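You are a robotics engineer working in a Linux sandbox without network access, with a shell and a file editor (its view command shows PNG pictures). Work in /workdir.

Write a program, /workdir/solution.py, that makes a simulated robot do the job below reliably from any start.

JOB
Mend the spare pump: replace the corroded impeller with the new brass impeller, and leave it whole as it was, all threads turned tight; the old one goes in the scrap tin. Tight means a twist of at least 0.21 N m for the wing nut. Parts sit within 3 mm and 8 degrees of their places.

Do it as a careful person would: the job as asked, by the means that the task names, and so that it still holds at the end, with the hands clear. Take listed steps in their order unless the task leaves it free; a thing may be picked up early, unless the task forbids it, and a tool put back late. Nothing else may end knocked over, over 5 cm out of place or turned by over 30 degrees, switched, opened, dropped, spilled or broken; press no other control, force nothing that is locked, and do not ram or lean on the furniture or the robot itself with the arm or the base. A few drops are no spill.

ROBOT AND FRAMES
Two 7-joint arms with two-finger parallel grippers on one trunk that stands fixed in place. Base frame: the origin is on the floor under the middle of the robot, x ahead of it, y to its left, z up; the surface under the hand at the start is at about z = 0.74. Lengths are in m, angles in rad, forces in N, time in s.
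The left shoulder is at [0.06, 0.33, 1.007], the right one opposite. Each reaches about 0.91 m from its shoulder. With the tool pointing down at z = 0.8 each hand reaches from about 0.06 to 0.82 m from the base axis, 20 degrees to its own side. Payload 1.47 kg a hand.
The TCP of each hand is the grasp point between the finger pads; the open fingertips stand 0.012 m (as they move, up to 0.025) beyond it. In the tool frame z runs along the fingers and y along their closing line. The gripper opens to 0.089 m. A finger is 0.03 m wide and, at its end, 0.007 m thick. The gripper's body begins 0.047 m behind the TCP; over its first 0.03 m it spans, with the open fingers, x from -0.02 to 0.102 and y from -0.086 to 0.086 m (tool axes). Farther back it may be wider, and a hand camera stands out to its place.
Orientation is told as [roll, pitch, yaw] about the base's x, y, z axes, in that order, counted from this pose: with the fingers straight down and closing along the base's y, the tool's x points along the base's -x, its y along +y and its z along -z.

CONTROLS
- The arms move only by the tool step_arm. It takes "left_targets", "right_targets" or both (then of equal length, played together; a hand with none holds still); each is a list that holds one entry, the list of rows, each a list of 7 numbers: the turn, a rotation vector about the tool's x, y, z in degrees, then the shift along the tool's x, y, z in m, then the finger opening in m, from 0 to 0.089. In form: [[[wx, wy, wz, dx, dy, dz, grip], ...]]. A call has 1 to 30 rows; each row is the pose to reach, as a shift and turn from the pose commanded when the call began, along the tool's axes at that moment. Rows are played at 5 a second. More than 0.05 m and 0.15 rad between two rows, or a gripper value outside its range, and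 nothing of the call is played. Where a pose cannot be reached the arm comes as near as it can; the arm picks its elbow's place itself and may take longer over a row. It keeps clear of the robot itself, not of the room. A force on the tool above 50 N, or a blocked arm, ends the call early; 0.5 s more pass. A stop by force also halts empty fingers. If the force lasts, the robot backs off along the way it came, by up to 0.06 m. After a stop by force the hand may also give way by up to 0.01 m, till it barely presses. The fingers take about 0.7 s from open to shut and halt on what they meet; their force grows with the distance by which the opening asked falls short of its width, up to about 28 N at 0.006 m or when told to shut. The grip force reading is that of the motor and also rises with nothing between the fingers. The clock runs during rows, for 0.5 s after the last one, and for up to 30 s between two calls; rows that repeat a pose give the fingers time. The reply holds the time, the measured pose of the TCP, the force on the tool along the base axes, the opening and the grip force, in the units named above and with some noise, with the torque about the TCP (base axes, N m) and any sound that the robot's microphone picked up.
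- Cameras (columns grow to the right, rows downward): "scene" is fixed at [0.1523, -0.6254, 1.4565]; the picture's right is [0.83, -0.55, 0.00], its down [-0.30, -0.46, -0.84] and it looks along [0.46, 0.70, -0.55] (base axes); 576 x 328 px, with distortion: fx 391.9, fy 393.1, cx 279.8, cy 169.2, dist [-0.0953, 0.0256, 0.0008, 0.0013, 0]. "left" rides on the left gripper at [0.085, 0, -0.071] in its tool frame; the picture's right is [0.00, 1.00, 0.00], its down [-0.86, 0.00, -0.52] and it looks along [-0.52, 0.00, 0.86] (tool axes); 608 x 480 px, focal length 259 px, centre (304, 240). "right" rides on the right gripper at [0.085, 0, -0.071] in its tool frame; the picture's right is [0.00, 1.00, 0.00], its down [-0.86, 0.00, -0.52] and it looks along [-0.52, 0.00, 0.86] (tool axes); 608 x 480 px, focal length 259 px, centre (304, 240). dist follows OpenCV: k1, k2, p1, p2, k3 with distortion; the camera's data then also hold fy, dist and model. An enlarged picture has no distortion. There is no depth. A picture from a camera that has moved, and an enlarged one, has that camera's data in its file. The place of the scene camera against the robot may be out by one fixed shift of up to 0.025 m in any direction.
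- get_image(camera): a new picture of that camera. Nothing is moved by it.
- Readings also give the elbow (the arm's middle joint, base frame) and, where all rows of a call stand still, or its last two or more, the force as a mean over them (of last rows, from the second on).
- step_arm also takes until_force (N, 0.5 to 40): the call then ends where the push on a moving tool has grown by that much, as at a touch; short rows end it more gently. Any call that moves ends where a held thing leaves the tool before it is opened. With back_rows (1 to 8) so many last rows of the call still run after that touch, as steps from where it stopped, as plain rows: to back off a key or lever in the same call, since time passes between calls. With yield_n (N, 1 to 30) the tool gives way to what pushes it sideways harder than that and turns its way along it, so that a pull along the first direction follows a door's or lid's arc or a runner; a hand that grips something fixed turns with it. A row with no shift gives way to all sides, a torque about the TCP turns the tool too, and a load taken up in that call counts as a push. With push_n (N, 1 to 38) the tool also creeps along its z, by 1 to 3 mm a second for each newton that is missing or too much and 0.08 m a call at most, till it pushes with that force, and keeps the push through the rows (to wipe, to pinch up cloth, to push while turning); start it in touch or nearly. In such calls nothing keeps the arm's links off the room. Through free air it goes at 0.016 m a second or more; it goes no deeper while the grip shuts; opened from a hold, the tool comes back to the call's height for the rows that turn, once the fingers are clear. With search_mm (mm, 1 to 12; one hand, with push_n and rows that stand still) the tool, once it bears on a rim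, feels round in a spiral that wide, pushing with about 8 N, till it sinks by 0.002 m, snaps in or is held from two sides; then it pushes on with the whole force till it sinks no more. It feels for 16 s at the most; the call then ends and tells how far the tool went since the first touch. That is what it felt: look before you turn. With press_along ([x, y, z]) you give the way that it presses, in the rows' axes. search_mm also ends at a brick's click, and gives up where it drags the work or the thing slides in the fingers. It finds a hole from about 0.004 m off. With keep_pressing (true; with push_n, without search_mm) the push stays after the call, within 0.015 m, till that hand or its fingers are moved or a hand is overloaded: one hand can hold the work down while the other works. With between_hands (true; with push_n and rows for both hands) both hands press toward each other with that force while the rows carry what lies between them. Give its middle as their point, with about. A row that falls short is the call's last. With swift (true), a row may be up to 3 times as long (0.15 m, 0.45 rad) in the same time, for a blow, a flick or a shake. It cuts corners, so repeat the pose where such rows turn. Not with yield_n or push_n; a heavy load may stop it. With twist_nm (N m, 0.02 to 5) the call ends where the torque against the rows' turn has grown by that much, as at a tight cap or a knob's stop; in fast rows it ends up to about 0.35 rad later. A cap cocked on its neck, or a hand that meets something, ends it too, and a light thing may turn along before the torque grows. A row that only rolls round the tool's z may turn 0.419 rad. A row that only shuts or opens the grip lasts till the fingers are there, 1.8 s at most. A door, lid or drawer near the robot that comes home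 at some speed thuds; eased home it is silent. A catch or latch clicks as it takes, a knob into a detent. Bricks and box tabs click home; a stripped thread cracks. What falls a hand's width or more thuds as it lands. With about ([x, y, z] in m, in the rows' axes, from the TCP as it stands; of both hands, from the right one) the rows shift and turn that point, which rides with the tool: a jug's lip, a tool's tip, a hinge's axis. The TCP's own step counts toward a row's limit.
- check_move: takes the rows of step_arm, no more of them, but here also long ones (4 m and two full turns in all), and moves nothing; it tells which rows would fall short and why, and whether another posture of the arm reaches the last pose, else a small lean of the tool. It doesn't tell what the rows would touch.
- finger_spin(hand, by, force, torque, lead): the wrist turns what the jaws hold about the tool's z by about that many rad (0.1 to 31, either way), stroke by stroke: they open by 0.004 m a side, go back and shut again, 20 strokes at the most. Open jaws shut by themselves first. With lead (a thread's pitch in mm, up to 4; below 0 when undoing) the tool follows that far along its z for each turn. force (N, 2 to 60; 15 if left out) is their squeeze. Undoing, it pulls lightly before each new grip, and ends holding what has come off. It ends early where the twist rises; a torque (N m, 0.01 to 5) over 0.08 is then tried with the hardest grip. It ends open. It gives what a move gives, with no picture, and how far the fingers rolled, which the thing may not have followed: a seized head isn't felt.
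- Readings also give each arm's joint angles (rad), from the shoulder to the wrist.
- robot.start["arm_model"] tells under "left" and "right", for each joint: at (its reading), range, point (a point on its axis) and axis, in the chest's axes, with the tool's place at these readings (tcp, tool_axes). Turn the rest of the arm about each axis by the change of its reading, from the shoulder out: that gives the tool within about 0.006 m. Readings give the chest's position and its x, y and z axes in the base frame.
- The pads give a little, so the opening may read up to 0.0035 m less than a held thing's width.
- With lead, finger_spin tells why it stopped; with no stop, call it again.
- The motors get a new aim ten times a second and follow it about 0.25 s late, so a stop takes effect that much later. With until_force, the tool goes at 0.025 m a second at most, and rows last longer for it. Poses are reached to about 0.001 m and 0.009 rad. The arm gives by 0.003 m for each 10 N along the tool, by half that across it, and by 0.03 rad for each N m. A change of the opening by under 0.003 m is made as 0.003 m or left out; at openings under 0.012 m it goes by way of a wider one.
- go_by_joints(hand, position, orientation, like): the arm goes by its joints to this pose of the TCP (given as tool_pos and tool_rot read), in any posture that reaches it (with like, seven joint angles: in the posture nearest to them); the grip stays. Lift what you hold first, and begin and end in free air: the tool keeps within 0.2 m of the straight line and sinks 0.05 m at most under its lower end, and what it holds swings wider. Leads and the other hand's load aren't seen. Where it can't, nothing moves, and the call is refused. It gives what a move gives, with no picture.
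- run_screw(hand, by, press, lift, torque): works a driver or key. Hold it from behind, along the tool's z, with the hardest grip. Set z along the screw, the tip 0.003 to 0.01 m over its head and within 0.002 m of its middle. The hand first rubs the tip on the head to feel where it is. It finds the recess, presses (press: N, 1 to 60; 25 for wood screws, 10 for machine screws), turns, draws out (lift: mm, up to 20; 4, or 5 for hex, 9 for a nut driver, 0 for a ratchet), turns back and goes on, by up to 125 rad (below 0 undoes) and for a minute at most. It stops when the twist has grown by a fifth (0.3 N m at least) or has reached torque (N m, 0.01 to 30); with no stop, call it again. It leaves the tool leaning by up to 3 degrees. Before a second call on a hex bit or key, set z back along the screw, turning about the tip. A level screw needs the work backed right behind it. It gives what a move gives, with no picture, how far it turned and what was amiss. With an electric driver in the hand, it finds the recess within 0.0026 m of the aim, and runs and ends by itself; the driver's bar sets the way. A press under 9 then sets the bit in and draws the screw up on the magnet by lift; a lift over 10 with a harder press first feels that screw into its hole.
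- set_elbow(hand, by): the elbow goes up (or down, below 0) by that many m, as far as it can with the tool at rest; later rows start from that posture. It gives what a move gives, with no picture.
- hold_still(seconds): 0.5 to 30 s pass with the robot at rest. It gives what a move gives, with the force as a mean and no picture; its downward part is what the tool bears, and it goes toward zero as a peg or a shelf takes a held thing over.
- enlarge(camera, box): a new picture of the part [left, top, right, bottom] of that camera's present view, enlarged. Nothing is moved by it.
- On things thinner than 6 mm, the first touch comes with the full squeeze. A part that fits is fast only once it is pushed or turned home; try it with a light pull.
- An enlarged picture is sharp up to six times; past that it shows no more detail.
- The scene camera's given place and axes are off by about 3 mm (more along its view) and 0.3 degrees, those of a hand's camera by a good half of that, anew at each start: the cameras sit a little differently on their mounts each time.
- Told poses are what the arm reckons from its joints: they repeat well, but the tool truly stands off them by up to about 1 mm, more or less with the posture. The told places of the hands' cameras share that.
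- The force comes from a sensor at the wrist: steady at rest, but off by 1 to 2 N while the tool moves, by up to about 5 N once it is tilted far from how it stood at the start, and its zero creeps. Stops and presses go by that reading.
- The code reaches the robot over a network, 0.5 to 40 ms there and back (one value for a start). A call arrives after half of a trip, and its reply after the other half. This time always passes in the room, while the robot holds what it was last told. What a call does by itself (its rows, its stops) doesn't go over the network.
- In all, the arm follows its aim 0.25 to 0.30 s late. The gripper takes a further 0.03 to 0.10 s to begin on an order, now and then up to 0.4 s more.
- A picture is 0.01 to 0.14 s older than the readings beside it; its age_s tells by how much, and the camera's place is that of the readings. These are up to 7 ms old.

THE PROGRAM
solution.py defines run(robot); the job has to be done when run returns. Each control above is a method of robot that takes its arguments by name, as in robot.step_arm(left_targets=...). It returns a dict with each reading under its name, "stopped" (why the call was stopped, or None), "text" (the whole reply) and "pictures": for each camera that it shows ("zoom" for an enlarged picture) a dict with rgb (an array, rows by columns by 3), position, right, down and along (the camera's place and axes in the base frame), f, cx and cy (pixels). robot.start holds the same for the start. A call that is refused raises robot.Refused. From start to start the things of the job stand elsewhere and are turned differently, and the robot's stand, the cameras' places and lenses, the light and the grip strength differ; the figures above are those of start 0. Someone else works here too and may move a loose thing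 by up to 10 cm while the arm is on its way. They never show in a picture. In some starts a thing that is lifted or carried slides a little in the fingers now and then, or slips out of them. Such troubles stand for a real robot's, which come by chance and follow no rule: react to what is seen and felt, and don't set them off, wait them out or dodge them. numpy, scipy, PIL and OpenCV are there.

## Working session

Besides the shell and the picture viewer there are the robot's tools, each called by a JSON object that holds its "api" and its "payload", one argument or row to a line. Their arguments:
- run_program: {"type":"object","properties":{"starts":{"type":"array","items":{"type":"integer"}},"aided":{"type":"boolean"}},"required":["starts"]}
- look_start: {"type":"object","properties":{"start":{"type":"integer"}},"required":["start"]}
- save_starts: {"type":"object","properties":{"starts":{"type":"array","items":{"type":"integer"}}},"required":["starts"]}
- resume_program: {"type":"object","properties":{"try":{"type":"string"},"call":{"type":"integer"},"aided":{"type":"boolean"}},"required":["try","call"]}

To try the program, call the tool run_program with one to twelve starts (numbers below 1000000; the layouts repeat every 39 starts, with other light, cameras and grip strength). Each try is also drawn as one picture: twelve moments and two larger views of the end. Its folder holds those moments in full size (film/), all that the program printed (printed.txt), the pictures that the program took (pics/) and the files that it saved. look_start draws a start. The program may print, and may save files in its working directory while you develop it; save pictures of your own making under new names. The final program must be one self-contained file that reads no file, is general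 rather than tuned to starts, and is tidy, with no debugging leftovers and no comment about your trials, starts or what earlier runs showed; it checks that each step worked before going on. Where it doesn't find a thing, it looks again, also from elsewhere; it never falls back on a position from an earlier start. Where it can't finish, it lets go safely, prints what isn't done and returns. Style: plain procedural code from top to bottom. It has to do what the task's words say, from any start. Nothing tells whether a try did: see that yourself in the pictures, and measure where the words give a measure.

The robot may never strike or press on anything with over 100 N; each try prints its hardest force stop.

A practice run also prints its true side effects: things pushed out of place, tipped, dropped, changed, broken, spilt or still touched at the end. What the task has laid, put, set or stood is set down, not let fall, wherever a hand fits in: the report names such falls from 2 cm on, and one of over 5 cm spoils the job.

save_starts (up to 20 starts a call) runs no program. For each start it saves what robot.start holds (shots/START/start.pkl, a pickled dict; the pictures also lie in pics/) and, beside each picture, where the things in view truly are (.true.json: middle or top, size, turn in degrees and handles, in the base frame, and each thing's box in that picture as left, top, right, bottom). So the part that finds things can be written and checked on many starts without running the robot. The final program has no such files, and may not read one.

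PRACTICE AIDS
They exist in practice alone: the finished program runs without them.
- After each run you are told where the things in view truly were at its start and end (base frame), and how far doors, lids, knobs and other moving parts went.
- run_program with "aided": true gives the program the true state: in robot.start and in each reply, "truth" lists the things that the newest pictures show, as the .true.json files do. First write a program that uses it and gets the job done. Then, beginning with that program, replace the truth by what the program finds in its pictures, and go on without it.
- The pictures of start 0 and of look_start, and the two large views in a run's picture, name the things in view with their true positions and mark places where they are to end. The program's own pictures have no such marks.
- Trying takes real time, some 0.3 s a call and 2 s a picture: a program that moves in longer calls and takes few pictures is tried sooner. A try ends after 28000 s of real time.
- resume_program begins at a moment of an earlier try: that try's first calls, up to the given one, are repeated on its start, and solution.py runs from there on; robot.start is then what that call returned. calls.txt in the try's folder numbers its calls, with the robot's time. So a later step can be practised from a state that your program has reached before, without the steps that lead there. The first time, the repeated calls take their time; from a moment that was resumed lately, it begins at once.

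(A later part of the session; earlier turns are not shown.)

```bash
cd /workdir && cp solution.py dev/solution_030.py && cat dev/build.sh && wc -l dev/p*.py && cat dev/p1.py
```

```text
#!/bin/sh
# build.sh [extra files] -> solution.py
cd /workdir; cat dev/p1.py dev/p2.py dev/p3.py dev/p4.py "$@" > solution.py; python3 -m py_compile solution.py && wc -l solution.py
  287 dev/p1.py
  256 dev/p2.py
   91 dev/p2a.py
  353 dev/p3.py
  332 dev/p4.py
   26 dev/plan.py
 1345 total
"""Mend the spare pump: swap the corroded impeller for the brass one and close the pump again.

A hand's pose is written as six numbers: the point between the shut fingertips (x, y, z), the
lean of the tool away from the vertical (a rotation vector's x and y) and its unwrapped yaw.
"""
from types import SimpleNamespace

import cv2
import numpy as np
from scipy.spatial.transform import Rotation

# The robot.
HANDS = ("left", "right")
OTHER = {"left": "right", "right": "left"}
UP = np.array([0.0, 0.0, 1.0])
TOOL_DOWN = np.diag([-1.0, 1.0, -1.0])
WIDEST = 0.089                           # the fingers' full opening
TIP = 0.025                              # shut fingertips beyond the TCP
CAMERA = np.array([0.085, 0.0, -0.096])  # a hand's camera from its fingertips, tool axes
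WRIST_BACK, WRIST_SIDE = 0.272, 0.076    # the wrist's centre from the fingertips
STRETCH = 0.643                          # longest usable span from shoulder to wrist
ROLL = 2.7                               # usable turn of the wrist either side of its middle
SWING = 2.4                              # usable turn of the shoulder's first joint
ROUND = np.radians(np.arange(0, 360, 15))
THIRDS = ROUND[::8]
CRUISE = 0.21                            # fingertips' height over the table when travelling
ALOFT = 0.36                             # and when the arm changes its posture

W = SimpleNamespace()                    # all that the robot knows about itself and the room


class Trouble(Exception):
    """A step did not work."""


class Lost(Exception):
    """A part can't be found or got back."""


# ---------------------------------------------------------------- geometry

def heading(angle):
    return np.array([np.cos(angle), np.sin(angle), 0.0])


def bearing(vector):
    return np.arctan2(vector[1], vector[0])


def wrap(angle, period=2 * np.pi):
    return (angle + period / 2) % period - period / 2


def apart(a, b):
    return float(np.hypot(a[0] - b[0], a[1] - b[1]))


def about_z(angle):
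    return Rotation.from_rotvec(angle * UP).as_matrix()


def axes(pose):
    return Rotation.from_rotvec([pose[3], pose[4], 0.0]).as_matrix() @ about_z(pose[5]) @ TOOL_DOWN


def pose_at(point, height, yaw, pitch=0.0):
    """A pose at a height over the table; pitch turns the fingers toward the camera's side."""
    return np.array([point[0], point[1], W.table + height,
                     -pitch * np.sin(yaw), pitch * np.cos(yaw), yaw])


def raised(pose, by):
    return pose + [0.0, 0.0, by, 0.0, 0.0, 0.0]


def turned(pose, by):
    return pose + [0.0, 0.0, 0.0, 0.0, 0.0, by]


def stretch(hand, pose):
    along = axes(pose)[:, 2]
    span = pose[:3] - WRIST_BACK * along - W.shoulder[hand]
    return np.hypot(span @ along, np.linalg.norm(np.cross(span, along)) - WRIST_SIDE)


def within_reach(hand, pose, limit=STRETCH):
    """The pose, leaned outward by as little as the arm needs to get there."""
    pose = np.array(pose)
    outward = heading(bearing(pose[:3] - W.shoulder[hand]) - np.pi / 2)[:2]
    for _ in range(250):
        if stretch(hand, pose) <= limit:
            break
        pose[3:5] += 0.004 * outward
    return pose


def easy_yaw(hand, point):
    """The yaw at which the wrist, over this point, is in the middle of its range."""
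    now = measured(hand)
    roll = W.reply[hand + "_joint angles"][6] * W.roll_sense[hand]
    swing = bearing(point[:2] - W.shoulder[hand][:2]) - bearing(now[:3] - W.shoulder[hand])
    return now[5] - roll + swing


# ---------------------------------------------------------------- readings and moves

def measured(hand):
    tool = Rotation.from_euler("xyz", W.reply[hand + "_tool_rot"]).as_matrix() @ TOOL_DOWN
    axis = np.cross(-UP, tool[:, 2])
    lean = axis / np.sinc(np.arctan2(np.linalg.norm(axis), -tool[2, 2]) / np.pi)
    yaw = bearing((Rotation.from_rotvec(-lean).as_matrix() @ tool @ TOOL_DOWN)[:, 0])
    near = W.aim[hand][5]
    return np.r_[W.reply[hand + "_tool_pos"] + TIP * tool[:, 2], lean[:2], near + wrap(yaw - near)]


def height(hand):
    return measured(hand)[2] - W.table


def width(hand):
    return W.reply[hand + "_grip_width"]


def push(hand):
    return W.reply[hand + "_force"][2]


def twist(hand):
    return W.reply[hand + "_moment"][2]


def play(hand, poses, grips=None, **options):
    """One step_arm call through these poses. Returns why it stopped early, or None."""
    grips = grips or [W.grip[hand]] * len(poses)
    start = W.aim[hand]
    tool = axes(start)
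    rows = []
    for pose, grip in zip(poses, grips):
        goal = axes(pose)
        turn = Rotation.from_matrix(tool.T @ goal).as_rotvec()
        if turn[2] * (pose[5] - start[5]) > np.pi:
            turn *= 1 - 2 * np.pi / np.linalg.norm(turn)
        shift = tool.T @ (pose[:3] - TIP * goal[:, 2] - start[:3] + TIP * tool[:, 2])
        rows.append([float(v) for v in (*np.degrees(turn), *shift, grip)])
    W.reply = W.robot.step_arm(**{hand + "_targets": [rows]}, **options)
    W.grip[hand] = grips[-1]
    stopped = W.reply["stopped"]
    W.aim[hand] = (start + poses[-1]) / 2 if stopped else np.array(poses[-1])
    if stopped and "on the row's line" in stopped:
        way = poses[-1] - start
        W.aim[hand] = start + way * ((measured(hand) - start)[:3] @ way[:3]) / (way[:3] @ way[:3] + 1e-12)
    elif stopped or "push_n" in options or "out of reach" in W.reply["text"]:
        W.aim[hand] = measured(hand)
    if W.held[hand] and (width(hand) < 0.002 or "left the tool" in (stopped or "")):
        lost, W.held[hand] = W.held[hand].name, None
        W.place[lost] = np.r_[measured(hand)[:2], W.table, W.place[lost][3]]
        W.astray.add(lost)
        raise Trouble(f"the {lost} slipped out of the fingers")
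    return stopped


def between(a, b, step):
    """Evenly spaced poses from a (left out) to b."""
    angle = np.linalg.norm(b[3:5] - a[3:5]) + abs(b[5] - a[5])
    length = np.linalg.norm(b[:3] - a[:3]) + TIP * np.linalg.norm(b[3:5] - a[3:5])
    count = int(max(1, np.ceil(length / step), np.ceil(angle / 0.14)))
    return [a + (b - a) * k / count for k in range(1, count + 1)]


def move(hand, pose, grip=None, rest=0):
    """Go through free air along a straight line; rest is a number of rows to stand still for."""
    poses = between(W.aim[hand], pose, 0.035 if W.held[hand] else 0.048) + [pose] * rest
    if grip is not None:
        W.grip[hand] = grip
    while poses:
        count = min(len(poses), 30)
        while abs(poses[count - 1][5] - W.aim[hand][5]) > 3.0:
            count -= 1
        stopped = play(hand, poses[:count])
        if stopped:
            raise Trouble(f"the {hand} arm was stopped on its way: {stopped}")
        poses = poses[count:]


def settle(hand, pose, tolerance):
    """Correct the last millimetres in free air, by the arm's own reading."""
    for _ in range(3):
        error = measured(hand) - pose
        if np.linalg.norm(error[:3]) < tolerance and np.linalg.norm(error[3:]) < 4 * tolerance + 0.009:
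            return
        W.aim[hand] = W.aim[hand] + error * (1.0 if np.linalg.norm(error[:3]) > 0.0015 else 0.5)
        move(hand, pose, rest=2)
    if np.linalg.norm(measured(hand)[:3] - pose[:3]) > 0.005:
        raise Trouble(f"the {hand} arm did not get to its pose")


def at_least(hand, pose, level):
    """The pose, raised if need be to this height over the table."""
    return within_reach(hand, raised(pose, max(0.0, W.table + level - pose[2])))


def unwind(hand):
    """Bring the arm back into its plain posture, aloft and in easy reach."""
    outward = bearing(W.aim[hand][:3] - W.shoulder[hand])
    for span in (0.5, 0.45, 0.4):
        pose = pose_at(W.shoulder[hand] + span * heading(outward), ALOFT, W.aim[hand][5])
        move(hand, pose)
        try:
            return unfold(hand, pose, [0.0, 0.3, 0.0, 1.4, 0.0, 1.7, float(W.reply[hand + "_joint angles"][6])])
        except W.robot.Refused:
            continue


def travel(hand, pose, grip=None, exact=False):
    """Up to the cruising height, across, and down to the pose."""
    start = W.aim[hand]
    if apart(start, pose) > 0.015 or np.linalg.norm(pose[3:] - start[3:]) > 0.1:
        if start[2] < W.table + CRUISE - 0.001:
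            move(hand, at_least(hand, start, CRUISE))
        above = at_least(hand, pose, CRUISE)
        move(hand, above, grip=grip)
        angles = W.reply[hand + "_joint angles"]
        if abs(angles[0]) > SWING or (angles[5] < 0 and np.linalg.norm(above[3:5]) < 0.5):
            unwind(hand)
            move(hand, above)
        settle(hand, above, 0.004)
    if exact or grip not in (None, W.grip[hand]) or not np.allclose(pose, W.aim[hand], atol=0.0005):
        move(hand, pose, grip=grip, rest=2 if exact else 1)
        settle(hand, pose, 0.001 if exact else 0.004)


def set_grip(hand, opening):
    play(hand, [W.aim[hand]], [min(opening, WIDEST)])


def feel(hand, goal, force=4.0, step=0.002):
    """Go slowly to a pose. True if something resisted with that force on the way."""
    step = max(step, np.linalg.norm(goal[:3] - W.aim[hand][:3]) / 25)
    return bool(play(hand, between(W.aim[hand], goal, step), until_force=force))


def over(hand, rise):
    """The pose that lies this much over the present one."""
    return within_reach(hand, raised(W.aim[hand], rise))


def unfold(hand, pose, like):
    """Go to a pose by the joints, into a posture that leaves them room all over the table."""
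    tool = axes(pose)
    W.reply = W.robot.go_by_joints(hand=hand, position=(pose[:3] - TIP * tool[:, 2]).tolist(), like=like,
                                   orientation=Rotation.from_matrix(tool @ TOOL_DOWN).as_euler("xyz").tolist())
    W.aim[hand] = pose


def rest_pose(hand):
    point = W.shoulder[hand] + [0.30, 0.05 * np.sign(W.shoulder[hand][1]), 0.0]
    return pose_at(point, 0.32, np.pi)


def retire(hand):
    """Take a hand up and to its own side, out of the other's way."""
    pose = rest_pose(hand)
    if apart(W.aim[hand], pose) > 0.02:
        easy = easy_yaw(hand, pose)
        travel(hand, np.r_[pose[:5], easy + wrap(pose[5] - easy)])


def wake(robot):
    W.robot, W.reply = robot, robot.start
    W.table = 0.74
    W.aim = {hand: np.zeros(6) for hand in HANDS}
    W.aim = {hand: measured(hand) for hand in HANDS}
    W.grip = {hand: WIDEST for hand in HANDS}
    W.held = {hand: None for hand in HANDS}
    W.camera_shift = {hand: np.zeros(3) for hand in HANDS}
    W.place, W.berth, W.seat, W.clutter = {}, {}, {}, np.zeros((0, 3))
    W.free_push = W.free_twist = 0.0
    W.astray, W.blocked = set(), []
    W.shoulder, W.roll_sense, W.view = {}, {}, {}
    for hand in HANDS:
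        picture = robot.start["pictures"][hand]
        W.view[hand] = SimpleNamespace(f=picture["f"], centre=np.array([picture["cx"], picture["cy"]]),
                                       size=np.array(picture["rgb"].shape[1::-1]))
        model = robot.start["arm_model"][hand]
        W.shoulder[hand] = robot.start["chest position"] + np.array(model["point"][0])
        W.roll_sense[hand] = -np.sign(np.dot(model["axis"][6], np.array(model["tool_axes"])[:, 2]))
```

```bash
cd /workdir && cat dev/p2.py
```

```text
# ---------------------------------------------------------------- the parts

def arc(radius, z, count, centre=0.0, half=np.pi):
    """Edge points of a level arc about (centre, 0), each as x, y, z and its outward normal."""
    angle = half * (2 * np.arange(count) + 1 - count) / count
    cos, sin = np.cos(angle), np.sin(angle)
    return np.c_[centre + radius * cos, radius * sin, np.full(count, z), cos, sin]


def line(a, b, z, count):
    a, b = np.array(a), np.array(b)
    points = a + (b - a) * (np.arange(count)[:, None] + 0.5) / count
    normal = np.array([b[1] - a[1], a[0] - b[0]]) / np.linalg.norm(b - a)
    return np.c_[points, np.full(count, z), np.tile(normal, (count, 1))]


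def outline(z, *corners):
    """Edge points along a line through these corners, and along its mirror image."""
    sides = [line(a, b, z, int(np.ceil(apart(a, b) / 0.0013))) for a, b in zip(corners, corners[1:])]
    return np.vstack([*sides, *[side * [1, -1, 1, 1, -1] for side in sides]])


def spun(copies, *edges, first=0.0):
    """The edges repeated evenly round the middle."""
    edges = np.vstack(edges)
    turns = [about_z(first + 2 * np.pi * k / copies) for k in range(copies)]
    return np.vstack([np.c_[edges[:, :3] @ turn.T, edges[:, 3:] @ turn[:2, :2].T] for turn in turns])


def slanted(edges, angle):
    """The level edges, tipped down toward +x by this angle."""
    x, y, z, nx, ny = edges.T
    normals = np.c_[nx, ny * np.cos(angle)]
    return np.c_[x * np.cos(angle), y, z - x * np.sin(angle), normals / np.linalg.norm(normals, axis=1)[:, None]]


NUT_EDGES = np.vstack([
    arc(0.0033, 0.010, 12), spun(2, arc(0.0074, 0.009, 12, half=1.1), first=np.pi / 2),
    spun(2, line((0.0085, 0.002), (0.0155, 0.002), 0.016, 6), line((0.0085, -0.002), (0.0155, -0.002), 0.016, 6),
         line((0.0155, -0.0015), (0.0155, 0.0015), 0.016, 3))])
CAP_EDGES = arc(0.009, 0.0155, 40)
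IMPELLER_EDGES = np.vstack([
    arc(0.034, 0.003, 48), arc(0.011, 0.028, 24), spun(6, line((0.006, 0.0), (0.003, 0.0052), 0.028, 5))])
COVER_EDGES = np.vstack([
    arc(0.021, 0.040, 24), arc(0.0145, 0.040, 18), spun(3, arc(0.050, 0.008, 12, half=0.7), first=np.pi / 3),
    spun(3, arc(0.012, 0.008, 12, 0.062, 1.6), line((0.052, 0.012), (0.062, 0.012), 0.008, 4),
         line((0.052, -0.012), (0.062, -0.012), 0.008, 4))])
TIN_EDGES = spun(4, line((0.065, -0.05), (0.065, 0.05), 0.035, 20))
PUMP_EDGES = np.vstack([
    arc(0.056, 0.134, 48), arc(0.060, 0.090, 48), spun(3, arc(0.012, 0.146, 16, 0.062)),
    outline(0.119, (-0.056, 0.011), (-0.092, 0.011)), line((-0.092, 0.0), (-0.056, 0.0), 0.128, 12),
    outline(0.085, (-0.05, 0.024), (-0.075, 0.024), (-0.075, 0.0)),
    outline(0.008, (0.08, 0.0), (0.08, 0.085), (-0.08, 0.085), (-0.08, 0.0)),
    spun(4, arc(0.007, 0.013, 12, 0.096), first=np.pi / 4)])

# Ways to hold a part: the hand's pitch, and how far the part is from the middle of the pads.
# Only the first is fit for putting a part in; the others serve to get it out of a tight spot.
HOLDS = [(pitch, offset) for pitch in (0.0, 0.12, -0.12, 0.24, -0.24, 0.36, -0.36, 0.48, 0.6)
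         for offset in (0.0, -0.008, 0.008)]
SQUARE, BY_THE_HEAD = HOLDS[:2]
MOST_PITCH = 1.05


def lie(edges, period, radius, span, tip=0.0, hold=BY_THE_HEAD):
    """A way in which a fallen part can lie, with its x toward its foot and this span along its y.

    Taken in this hold and put down with the pitch tip, the part comes nearer to standing.
    """
    return SimpleNamespace(edges=edges, period=period, radius=radius, span=span, tip=tip, hold=hold)


NUT_ON_SIDE = lie(outline(
    0.0075, (0.0095, 0.0), (0.0095, 0.0072), (0.0065, 0.0072), (0.0047, 0.0112), (-0.006, 0.0147), (-0.0085, 0.0137),
    (-0.0095, 0.011), (-0.0083, 0.0084), (-0.0007, 0.006), (-0.0007, 0.0)), 2 * np.pi, 0.016, 0.034, MOST_PITCH)
NUT_ON_WINGS = lie(outline(
    0.007, (0.012, 0.0), (0.0113, 0.004), (0.0085, 0.0072), (0.0035, 0.0073), (0.002, 0.0115), (-0.0063, 0.0152),
    (-0.0086, 0.0137), (-0.009, 0.011), (-0.0075, 0.0084), (-0.0015, 0.006), (-0.003, 0.0)),
    2 * np.pi, 0.016, 0.034, 0.56)
CAP_ON_SIDE = lie(np.vstack([
    outline(0.009, (0.008, 0.0), (0.008, 0.009), (-0.008, 0.009), (-0.008, 0.0)),
    outline(0.016, (-0.0036, 0.0), (-0.0036, 0.007)), outline(0.016, (-0.0048, 0.0), (-0.0048, 0.007))]),
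    2 * np.pi, 0.012, 0.022, MOST_PITCH)
CAP_ASLANT = lie(outline(
    0.009, (0.0114, 0.0), (0.0108, 0.0045), (0.0092, 0.0078), (0.0069, 0.009), (-0.0069, 0.009),
    (-0.0092, 0.0078), (-0.0108, 0.0045), (-0.0114, 0.0)), 2 * np.pi, 0.012, 0.022)
CAP_ON_HEAD = lie(np.vstack([CAP_EDGES, arc(0.0033, 0.016, 16)]), 0.0, 0.009, 0.022, MOST_PITCH)
IMPELLER_ON_HUB, IMPELLER_ON_VANE, IMPELLER_ON_RIM = (
    lie(slanted(np.vstack([arc(0.034, 0.028, 48), arc(0.0056, 0.028, 20)]), angle), period, 0.034, 0.074,
        MOST_PITCH, (-0.45, 0.008)) for angle, period in ((0.0, 0.0), (0.66, 2 * np.pi), (0.78, 2 * np.pi)))
COVER_ASLANT = lie(np.vstack([arc(0.021, 0.04, 28), arc(0.0145, 0.04, 20)]), 0.0, 0.021, 0.05)

# For each part: its edges, the turn after which it looks the same, its colour, its radius and
# height, how high over its foot the fingertips take it, how wide it is there, how wide it may be
# once it has fallen, and how it may then lie.
NUT = SimpleNamespace(edges=NUT_EDGES, period=np.pi, colour="steel", radius=0.016, tall=0.019,
                      grip=0.013, width=0.004, span=0.034, lies=(NUT_ON_SIDE, NUT_ON_WINGS))
CAP = SimpleNamespace(edges=CAP_EDGES, period=0.0, colour="dark", radius=0.009, tall=0.016,
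                      grip=0.003, width=0.018, span=0.022, lies=(CAP_ON_SIDE, CAP_ASLANT, CAP_ON_HEAD))
BRASS = SimpleNamespace(edges=IMPELLER_EDGES, period=np.pi / 3, colour="brass", radius=0.034, tall=0.028,
                        grip=0.012, width=0.022, span=0.03, lies=(IMPELLER_ON_HUB, IMPELLER_ON_VANE, IMPELLER_ON_RIM))
CORRODED = SimpleNamespace(**{**vars(BRASS), "colour": "green"})
COVER = SimpleNamespace(edges=COVER_EDGES, period=2 * np.pi / 3, colour="blue", radius=0.074, tall=0.040,
                        grip=0.019, width=0.042, span=0.05, lies=(COVER_ASLANT,))
TIN = SimpleNamespace(edges=TIN_EDGES, period=np.pi / 2, colour="red", radius=0.085, tall=0.035, lies=())
PUMP = SimpleNamespace(edges=PUMP_EDGES, period=0.0, radius=0.12)
NUTS = ("first wing nut", "second wing nut", "third wing nut")
PARTS = {**dict.fromkeys(NUTS, NUT), "shaft cap": CAP, "brass impeller": BRASS, "corroded impeller": CORRODED,
         "cover": COVER, "scrap tin": TIN, "pump": PUMP}

# Heights of the parts' feet over the table when they are in place, and of the studs' tips.
IMPELLER_SEAT, COVER_SEAT, NUT_SEAT, CAP_SEAT, TIN_FLOOR = 0.112, 0.126, 0.134, 0.140, 0.004
PUMP_TOP, STUD_TIP, STUD_CIRCLE, PITCH = 0.13, 0.146, 0.062, 0.001
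TIGHT = 0.21                             # N m
SLACK = 0.014                            # how much wider than a part the fingers open
WING_ROOM = 0.04                         # the opening that clears a wing nut's wings

# The part of the table that the arms can work on, as a grid.
CELL = 0.002
GRID = np.dstack(np.meshgrid(np.arange(0.22, 0.96, CELL), np.arange(-0.54, 0.8, CELL), [0.0]))
MIDDLE = np.array([0.45, 0.0])           # where both hands reach with ease
BESIDE = np.array([-0.17, 0.14])         # from the pump to where its parts wait
VIEWS = [(x, y) for x in (0.36, 0.58, 0.8) for y in (-0.35, -0.1, 0.15, 0.4, 0.63)]


# ---------------------------------------------------------------- seeing

def project(picture, points):
    """The column and the row at which points show."""
    offset = points - picture["position"]
    depth = np.maximum(offset @ picture["along"], 0.01)
    return (picture["cx"] + picture["f"] * (offset @ picture["right"]) / depth,
            picture["cy"] + picture["f"] * (offset @ picture["down"]) / depth)


def sample(picture, image, points):
    """The image's values at a grid of points; not a number outside the picture."""
    columns, rows = project(picture, points)
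    return cv2.remap(image, np.float32(columns - 0.5), np.float32(rows - 0.5), cv2.INTER_LINEAR,
                     borderMode=cv2.BORDER_CONSTANT, borderValue=(np.nan,) * 3)


def edge_scores(picture, image, edges, places, gap):
    """For each place (x, y, z, yaw), how well the picture has edges where the shape has them."""
    cos, sin = np.cos(places[:, 3:]), np.sin(places[:, 3:])
    x, y, z, nx, ny = edges.T
    points = places[:, None, :3] + np.dstack([cos * x - sin * y, sin * x + cos * y, 0 * cos + z])
    across = gap * np.dstack([cos * nx - sin * ny, sin * nx + cos * ny, 0 * cos * z])
    steps = []
    for way in (across, across[..., [1, 0, 2]] * [1, -1, 0]):
        step = sample(picture, image, points + way) - sample(picture, image, points - way)
        step = np.sqrt(np.sum(step * step, axis=-1))
        steps.append(step / (step + 0.25))
    seen = np.maximum(np.isfinite(steps[0] - steps[1]).sum(axis=1), 0.7 * len(edges))
    return np.nansum(steps[0] - steps[1], axis=1) / seen


def fit(picture, part, guess, spread, rise=0.0):
    """The place near the guess at which a part's shape best fits the picture, and how well it does."""
    image = np.log(np.float32(picture["rgb"]) + 20)
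    scale = picture["f"] / ((guess[:3] - picture["position"]) @ picture["along"])
    best, step = np.array(guess, float), min(0.003, part.radius / 8)
    ranges = np.array([spread, spread, rise, part.period / 2])
    while step > 0.0001:
        gap = max(step, 0.0005, 1.2 / scale)
        blurred = cv2.GaussianBlur(image, (0, 0), 0.55 * gap * scale)
        steps = np.array([step, step, 1.5 * step, step / part.radius])
        for reach in (ranges, [0.0, 0.0, 0.0, part.period / 2]):
            offsets = np.meshgrid(*[s * np.arange(-n, n + 1) for s, n in zip(steps, np.ceil(reach / steps))])
            places = best + np.stack(offsets, axis=-1).reshape(-1, 4)
            scores = np.concatenate([edge_scores(picture, blurred, part.edges, chunk, gap)
                                     for chunk in np.array_split(places, len(places) // 2000 + 1)])
            best = places[np.argmax(scores)]
        ranges = np.where(ranges > 0, 1.49 * steps, 0.0)
        step /= 2
    best[3] = guess[3] + wrap(best[3] - guess[3], part.period or 1.0)
    return SimpleNamespace(place=best, score=scores.max(), shape=part)


def look(hand, point=None, radius=0.0):
    """A picture from a hand's camera; with a point, enlarged round it (None if it is out of view)."""
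    if point is None:
        picture = W.robot.get_image(camera=hand)["pictures"][hand]
    else:
        view = W.view[hand]
        pose = measured(hand)
        offset = axes(pose).T @ (point[:3] - pose[:3]) - CAMERA
        depth = offset @ [-0.52, 0.0, 0.854]
        centre = view.centre + view.f * np.array([offset[1], offset @ [-0.854, 0.0, -0.52]]) / max(depth, 0.01)
        if np.any(centre < 10) or np.any(centre > view.size - 10):
            return None
        half = view.size * np.clip(1.2 * radius * view.f / depth / view.size[1], 1 / 12, 1 / 2)
        centre = np.clip(centre, half, view.size - half)
        box = [int(v) for v in (*(centre - half), *(centre + half))]
        picture = W.robot.enlarge(camera=hand, box=box)["pictures"]["zoom"]
    return {**picture, "position": picture["position"] + axes(measured(hand)) @ W.camera_shift[hand]}


def colour_mask(picture, colour):
    """Where the picture has a colour, judged against the table's wood."""
    red, green, blue = np.log(np.float32(cv2.GaussianBlur(picture["rgb"], (0, 0), 0.7)) + 10).transpose(2, 0, 1)
    tones = np.dstack([red - green, green - blue, green])
    wood = (tones[..., 1] > 0.15) & (np.abs(tones[..., 0]) < 0.3) & (green > 4.2)
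    warm, yellow, light = (tones - np.median(tones[wood], axis=0)).transpose(2, 0, 1)
    grey = (np.abs(warm + 0.07) < 0.2) & (yellow < -0.22) & (yellow > -0.75)
    return np.float32({
        "wood": (np.abs(warm - 0.02) < 0.14) & (np.abs(yellow) < 0.22) & (light > -0.65),
        "brass": (warm + yellow > 0.27) & (yellow > 0.08),
        "red": (warm > 0.33) & (yellow < -0.15),
        "blue": (warm < -0.3) & (yellow < -0.7),
        "green": (warm < -0.22) & (yellow > -0.6),
        "dark": grey & (light < -0.7),
        "steel": grey & (light > -0.9),
        "white": grey & (light > -0.45),
    }[colour])


def table_map(picture, colour, height):
    """A colour's mask as it lies on a level plane over the table; 0 where it isn't in view."""
    mask = colour_mask(picture, colour)
    return np.nan_to_num(sample(picture, mask, GRID + (W.table + height) * UP))


def disc_mean(image, radius):
    size = 2 * int(radius / CELL) + 1
    disc = np.float32(cv2.getStructuringElement(cv2.MORPH_ELLIPSE, (size, size)))
    return cv2.filter2D(image, -1, disc / disc.sum())


def patches(picture, part, foot):
    """Places where a patch of the part's colour and size shows, the clearest first."""
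    mask = table_map(picture, part.colour, foot + part.tall / 3)
    clearness = 1.3 * disc_mean(mask, 0.8 * part.radius) - 1.8 * disc_mean(mask, 1.7 * part.radius)
    clearness[np.linalg.norm(GRID[..., :2] - picture["position"][:2], axis=-1) > 0.17 + 14 * part.radius] = 0
    places = []
    while len(places) < 30 and clearness.max() > 0.08:
        peak = point = GRID[np.unravel_index(np.argmax(clearness), clearness.shape)]
        for _ in range(2):
            near = np.linalg.norm(GRID - point, axis=-1) < 1.1 * part.radius
            point = np.average(GRID[near], axis=0, weights=mask[near] + 1e-6)
        places.append(np.array([point[0], point[1], W.table + foot, 0.0]))
        clearness[np.linalg.norm(GRID - peak, axis=-1) < 0.01 + part.radius] = 0
    return places


def note_clutter(picture):
    """Take large pale things, such as the leaflet, for obstacles that rise steeply from their edges."""
    pale = np.uint8(disc_mean(table_map(picture, "white", 0.0), 0.002) > 0.7)
    filled = np.zeros_like(pale)
    for contour in cv2.findContours(pale, cv2.RETR_EXTERNAL, cv2.CHAIN_APPROX_SIMPLE)[0]:
        if cv2.contourArea(contour) * CELL ** 2 > 0.002:
            cv2.fillConvexPoly(filled, cv2.convexHull(contour), 1)
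    depth = CELL * cv2.distanceTransform(filled, cv2.DIST_L2, 3)[::7, ::7]
    tops = GRID[::7, ::7] + (W.table + np.minimum(3.5 * depth, 0.28))[..., None] * UP
    W.clutter = tops[(depth > 0) & (depth < 0.12)]
```

```bash
cd /workdir && cat dev/p3.py
```

```text
# ---------------------------------------------------------------- keeping clear

def on_pump(place):
    return place[2] > W.table + 0.09


def obstacles(name=None, at=None):
    """The top points of all known things, but for a named part and what it covers at this place."""
    tops = np.vstack([W.clutter, [[9.0, 9.0, 0.0]],
                      *[place[:3] + PARTS[other].edges[::2, :3] @ about_z(place[3]).T
                        for other, place in W.place.items() if other != name and not holder(other)]])
    if name is None:
        return tops
    beside = np.linalg.norm(tops[:, :2] - at[:2], axis=1) > PARTS[name].radius
    return tops[beside | (tops[:, 2] > at[2] + PARTS[name].tall)]


def clearance(pose, opening, tops):
    """The gap between the hand, taken as a few boxes, and the nearest of these points."""
    jaw = opening / 2
    middle, half_x, half_y, back = np.array([
        [0.0, 0.016, jaw + 0.008, 0.0], [0.0, 0.016, jaw + 0.015, 0.007], [0.0, 0.015, jaw + 0.035, 0.042],
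        [0.0, 0.015, jaw + 0.052, 0.056], [0.0, 0.027, 0.055, 0.068], [0.0, 0.038, 0.055, 0.125],
        [0.055, 0.057, 0.018, 0.087], [-0.03, 0.033, 0.015, 0.107]]).T
    x, y, z = ((tops - pose[:3]) @ axes(pose)).T[..., None]
    gaps = np.array([abs(x - middle) - half_x, abs(y) - half_y, z + back])
    return np.min(np.linalg.norm(np.maximum(gaps, 0), axis=0) + np.minimum(gaps.max(axis=0), 0))


def best_pose(hand, poses, opening, tops):
    """The clearest and easiest of these poses, and by how much even that one falls short."""
    easy = easy_yaw(hand, poses[0])
    rated = []
    for pose in poses:
        pose[5] = easy + wrap(pose[5] - easy)
        room = clearance(pose, opening, tops)
        fault = (max(0, 0.002 - room) + max(0, stretch(hand, pose) - STRETCH)
                 + 0.1 * max(0, abs(pose[5] - easy) - ROLL)
                 + 0.01 * any(apart(pose, other) < 0.005 and np.allclose(axes(pose), axes(other), atol=0.2)
                              for other in W.blocked))
        effort = 0.05 * np.linalg.norm(pose[3:5]) + 0.002 * abs(pose[5] - W.aim[hand][5]) + 0.001 * abs(pose[5] - easy)
        rated.append((100 * fault + effort - min(room, 0.025), fault, pose))
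    _, fault, pose = min(rated, key=lambda entry: entry[0])
    return pose, fault


def holding_poses(point, level, hold, yaws):
    pitch, offset = hold
    return [pose_at(point[:3] + offset * heading(yaw), level + 0.015 * abs(np.sin(pitch)), yaw, pitch) for yaw in yaws]


def grip_pose(hand, name, place, hold, yaws=None):
    """The best pose in which to hold a part that stands at this place, and its fault."""
    part = PARTS[name]
    if yaws is None:
        lined_up = part is NUT or (part.edges is IMPELLER_EDGES and hold == SQUARE)
        yaws = place[3] + np.arange(0.0, 6.0, part.period) if lined_up else W.aim[hand][5] + ROUND
    poses = holding_poses(place, place[2] - W.table + part.grip, hold, yaws)
    return best_pose(hand, poses, part.width + SLACK, obstacles(name, place))


# ---------------------------------------------------------------- finding things

def hover(hand, point, level=CRUISE, yaws=None, back=0.0):
    """Bring a hand's camera straight over a point, or back from there by a little."""
    retire(OTHER[hand])
    poses = []
    for yaw in W.aim[hand][5] + ROUND if yaws is None else yaws:
        for pitch in (0.0, 0.1, 0.2, 0.35):
            pose = pose_at(point, level, yaw, pitch)
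            pose[:2] -= (axes(pose) @ (CAMERA - [back, 0.0, 0.0]))[:2]
            poses.append(pose)
    pose, _ = best_pose(hand, poses, 0.04, obstacles())
    travel(hand, within_reach(hand, pose), grip=0.0)


def sight(hand, name, guess, spread=0.012, rise=0.0, least=0.27, fallen=False):
    """The part's best fit near the guess in an enlarged picture, upright or also fallen; or None."""
    part = PARTS[name]
    picture = look(hand, guess[:3] + part.tall / 2 * UP, part.radius + spread)
    if picture is None:
        return None
    fits = [fit(picture, shape, guess, spread, rise) for shape in (part, *(part.lies if fallen else ()))]
    seen = max(fits, key=lambda seen: seen.score * np.sqrt(len(seen.shape.edges)))
    return seen if seen.score > least else None


def could_be_at(name, place):
    """Whether a part could be at this place, for all that is known of the other things."""
    if "pump" not in W.place:
        return True
    if any(apart(place, there) < 0.011 and (PARTS[other] is PARTS[name] or not on_pump(there))
           for other, there in W.place.items() if other not in (name, "pump", "scrap tin") and not holder(other)):
        return False
    if on_pump(place):
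        return apart(place, W.place["pump"]) < 0.09 and (name != "cover" or place[2] > W.table + COVER_SEAT - 0.005)
    tops = obstacles(name, place)
    beneath = (np.linalg.norm(tops[:, :2] - place[:2], axis=1) < 0.008) & (tops[:, 2] > W.table + 0.03)
    return apart(place, W.place["pump"]) > 0.06 and not beneath.any()


def spot(hand, name, picture, foot, rise=0.0, least=0.27):
    """What looks like the part in this picture, with its foot at about this height; the best first."""
    part = PARTS[name]
    yaw = W.place[name][3] if name in W.place else 0.0
    guesses = [np.r_[guess[:3], yaw] for guess in patches(picture, part, foot) if could_be_at(name, guess)]
    sightings = [sight(hand, name, guess, 0.008 + 0.3 * part.radius, rise, least, fallen=True) for guess in guesses[:6]]
    return sorted((seen for seen in sightings if seen and could_be_at(name, seen.place)), key=lambda seen: -seen.score)


def nearer_hand(point):
    return "left" if point[1] > -0.06 else "right"


def search(name, levels=((0.0, 0.0), (PUMP_TOP, 0.014))):
    """Look for a part all over the table, nearest its last place first; make sure from straight above."""
    last = W.place.get(name, MIDDLE)
    for view in 2 * [last, *sorted(VIEWS, key=lambda view: apart(view, last))]:
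        hand = nearer_hand(view)
        hover(hand, view, 0.3, back=0.08)
        picture = look(hand)
        sightings = [(seen, rise) for foot, rise in levels for seen in spot(hand, name, picture, foot, rise, 0.2)]
        for seen, rise in sorted(sightings, key=lambda entry: -entry[0].score):
            hand = nearer_hand(seen.place)
            hover(hand, seen.place, back=0.35 * PARTS[name].radius)
            seen = sight(hand, name, seen.place, 0.012, rise, 0.38 if PARTS[name] is CAP else 0.25, fallen=True)
            if seen and could_be_at(name, seen.place):
                return seen
    raise Lost(f"the {name} is nowhere to be seen")


def find(hand, name):
    """Measure a standing part's place from straight above; look round for it if it has gone."""
    part, last = PARTS[name], W.place[name]
    hover(hand, last, back=0.35 * part.radius)
    seen = sight(hand, name, last, fallen=not on_pump(last)) or search(name)
    W.place[name] = seen.place
    if seen.shape is not part or abs(seen.place[2] - last[2]) > 0.005:
        W.astray.add(name)
        raise Trouble(f"the {name} does not stand as it should")
    return seen.place


def choose_berth(name, wish, room=0.0):
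    """Keep a bare piece of table near the wish, with room for the fingers, to stand a part on."""
    radius, pump = max(PARTS[name].radius, room), W.place["pump"]
    for view in (wish, *VIEWS[1:4]):
        hover("left", view, 0.3, back=0.09)
        bare = np.uint8(disc_mean(table_map(look("left"), "wood", 0.0), 0.004) > 0.55)
        good = CELL * cv2.distanceTransform(bare, cv2.DIST_L2, 5) > radius + 0.03
        good &= (np.linalg.norm(GRID[..., :2] - pump[:2], axis=-1) > 0.2) & (GRID[..., 0] < pump[0] - 0.05)
        for other, place in [*W.place.items(), *W.berth.items()]:
            if other not in (name, "pump") and not on_pump(place):
                good &= np.linalg.norm(GRID[..., :2] - place[:2], axis=-1) > radius + PARTS[other].radius + 0.035
        points = GRID[good & (GRID[..., 0] > 0.33)]
        if len(points):
            W.berth[name] = points[np.argmin(np.linalg.norm(points[:, :2] - wish[:2], axis=1))] + W.table * UP
            return
    raise Trouble(f"there is no room for the {name}")


def probe(hand, point, expected, yaw=None):
    """The height over the table at which the shut fingertips meet something at this point."""
    pose = pose_at(point, expected + 0.025, W.aim[hand][5] if yaw is None else yaw)
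    travel(hand, within_reach(hand, pose), grip=0.0)
    touched = feel(hand, raised(W.aim[hand], -0.04), 3.5)
    found = height(hand) if touched else -1.0
    move(hand, over(hand, 0.02))
    return found


# ---------------------------------------------------------------- handling

def holder(name):
    return next((hand for hand in HANDS if W.held[hand] and W.held[hand].name == name), None)


def grasp(hand, name, pose):
    """Go down round a part and shut the fingers on it."""
    part, place = PARTS[name], W.place[name]
    above = within_reach(hand, raised(pose, part.tall - part.grip + 0.01))
    travel(hand, above, grip=part.width + SLACK, exact=True)
    seen = sight(hand, name, place, 0.008, least=0.18)
    if seen is None or apart(seen.place, place) > 0.006:
        raise Trouble(f"the {name} is no longer where it was seen")
    if feel(hand, pose, step=0.003):
        W.blocked.append(pose)
    else:
        set_grip(hand, 0.0)
        if -0.004 < width(hand) - part.width < 0.003:
            W.blocked.clear()
            return
        if part is NUT and not on_pump(place) and width(hand) > 0.012:
            W.held[hand] = SimpleNamespace(name=name, hold=(MOST_PITCH, 0.0), turn=0.0)
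            W.astray.add(name)
            raise Trouble(f"the {name} stands on its head")
        set_grip(hand, max(part.width, width(hand)) + SLACK)
    move(hand, above)
    raise Trouble(f"the fingers missed the {name}")


def lift(hand, name, hold, force):
    """Take the gripped part up. False if it is held fast."""
    place, pose = W.place[name], W.aim[hand]
    W.held[hand] = SimpleNamespace(name=name, hold=hold, turn=place[3] - pose[5], rise=PARTS[name].grip)
    if feel(hand, over(hand, 0.045 if on_pump(place) else 0.015), force, 0.003):
        W.held[hand] = None
        return False
    return True


def take(hand, name, hold):
    """Grip a part where it was just seen and lift it."""
    pose, fault = grip_pose(hand, name, W.place[name], hold)
    if fault > 0:
        raise Trouble(f"the {hand} hand can't get at the {name}")
    grasp(hand, name, pose)
    if not lift(hand, name, hold, 25.0):
        raise Trouble(f"the {name} is stuck")


def release(hand, name):
    """Open the fingers and take them up clear of the part."""
    part = PARTS[name]
    W.held[hand] = None
    set_grip(hand, max(part.span if name in W.astray else part.width, width(hand)) + SLACK)
    move(hand, over(hand, part.tall - part.grip + 0.015))


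def set_down(hand, place):
    """Stand the held part at this place."""
    held = W.held[hand]
    yaws = W.aim[hand][5] + ROUND
    if held.hold[0] == MOST_PITCH:
        yaws = bearing(W.shoulder[hand] - place[:3]) + np.linspace(-0.75, 0.75, 7)
    pose, fault = grip_pose(hand, held.name, place, held.hold, yaws)
    if fault > 0:
        raise Trouble(f"the {hand} hand can't get the {held.name} to its place")
    travel(hand, raised(pose, 0.03))
    if not feel(hand, raised(pose, -0.02)) or measured(hand)[2] > pose[2] + 0.018:
        raise Trouble(f"the {held.name} found no footing")
    W.place[held.name] = np.r_[place[:3], pose[5] + held.turn]
    release(hand, held.name)


def park(hand):
    set_down(hand, W.berth[W.held[hand].name])


def carrier(name, *places):
    """The hand, and its way of holding a part, that serves best at all of these places."""
    for hold in HOLDS:
        for hand in HANDS:
            if all(grip_pose(hand, name, place, hold)[1] == 0 for place in places):
                return hand, hold
    W.blocked.clear()
    raise Trouble(f"no hand can get at the {name}")


def fetch(name):
    """Have a part in the left hand, upright; where that can't be done at once, by way of its berth."""
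    hand = holder(name)
    if hand and (hand == "right" or W.held[hand].hold != SQUARE):
        park(hand)
    if not holder(name):
        hand, hold = carrier(name, find("left", name))
        if hand == "right":
            find(hand, name)
        take(hand, name, hold)
        fetch(name)


# ---------------------------------------------------------------- fallen parts

def floor_under(name):
    """The height of what a fallen part lies on, as far as that can be told."""
    place, seat = W.place[name], W.seat[name]
    if not on_pump(place):
        return 0.0
    if name in NUTS:
        return COVER_SEAT + COVER.tall if apart(place, W.place["pump"]) < COVER.width / 2 else NUT_SEAT
    return seat[2] - W.table if apart(place, seat) < 0.012 else IMPELLER_SEAT


def rescue_plan(name, shape):
    """The hand and the pose with which to get at a fallen part, and the hold to put it down in."""
    part, place, floor = PARTS[name], W.place[name], floor_under(name)
    level = floor + (0.002 if part is NUT or part is CAP else part.grip)
    tops = obstacles(name, np.r_[place[:2], W.table + floor])
    lined_up = place[3] + np.arange(0.0, 6.2, shape.period or ROUND[1])
    ways = [(lined_up, shape.hold, (shape.tip, shape.hold[1]))] if shape is not part and shape.tip else []
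    ways += [(yaws, hold, hold) for hold in HOLDS for yaws in (lined_up, ROUND)]
    plans = [(*best_pose(hand, holding_poses(place, level, hold, yaws), shape.span + SLACK, tops), hand, final)
             for yaws, hold, final in ways for hand in HANDS]
    pose, _, hand, final = min(plans, key=lambda plan: round(plan[1], 3))
    return hand, pose, final


def rescue(name, shape):
    """Pick up a fallen part by feel, coming in along the fingers with a wide opening."""
    hand, pose, final = rescue_plan(name, shape)
    opening, outward = shape.span + SLACK, np.r_[-axes(pose)[:, 2], 0.0, 0.0, 0.0]
    start = within_reach(hand, pose + outward * (W.table + CRUISE - pose[2]) / outward[2])
    retire(OTHER[hand])
    travel(hand, start, grip=opening, exact=True)
    if feel(hand, pose + 0.03 * outward) or feel(hand, pose):
        move(hand, W.aim[hand] + 0.003 * outward)
    set_grip(hand, 0.0)
    if width(hand) > 0.002:
        W.held[hand] = SimpleNamespace(name=name, hold=final, turn=W.place[name][3] - pose[5])
        if not feel(hand, over(hand, 0.025), 15.0, 0.003):
            W.blocked.clear()
            return move(hand, start)
    W.held[hand] = None
    W.blocked.append(pose)
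    set_grip(hand, opening)
    move(hand, start)


def stands_free(name):
    """Whether an upright part is clear of all else, and easy for the left hand to take."""
    place = W.place[name]
    return grip_pose("left", name, place, SQUARE)[1] == 0 and all(
        apart(place, there) > PARTS[name].radius + PARTS[other].radius
        for other, there in W.place.items() if other != name)


def back_on_stud(name):
    """Whether an upright part is a wing nut that sits squarely on its own stud."""
    place, seat = W.place[name], W.seat[name]
    if name not in NUTS or apart(place, seat) > 0.0025:
        return False
    easy = easy_yaw("left", seat)
    foot = probe("left", seat, NUT_SEAT + NUT.tall + 0.004, easy + wrap(place[3] - easy, np.pi)) - NUT.tall
    place[2] = W.table + max(foot, NUT_SEAT)
    return -0.002 < foot - NUT_SEAT < 0.008


def recover(name):
    """Get a part that has fallen back on its foot, where the job can go on with it."""
    for _ in range(10):
        if holder(name):
            park(holder(name))
        seen = search(name)
        W.place[name] = seen.place
        if seen.shape is PARTS[name] and (back_on_stud(name) if on_pump(seen.place) else stands_free(name)):
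            W.astray.remove(name)
            return
        choose_berth(name, MIDDLE, 0.06)
        rescue(name, seen.shape)
    raise Lost(f"the {name} does not stand up again")
```

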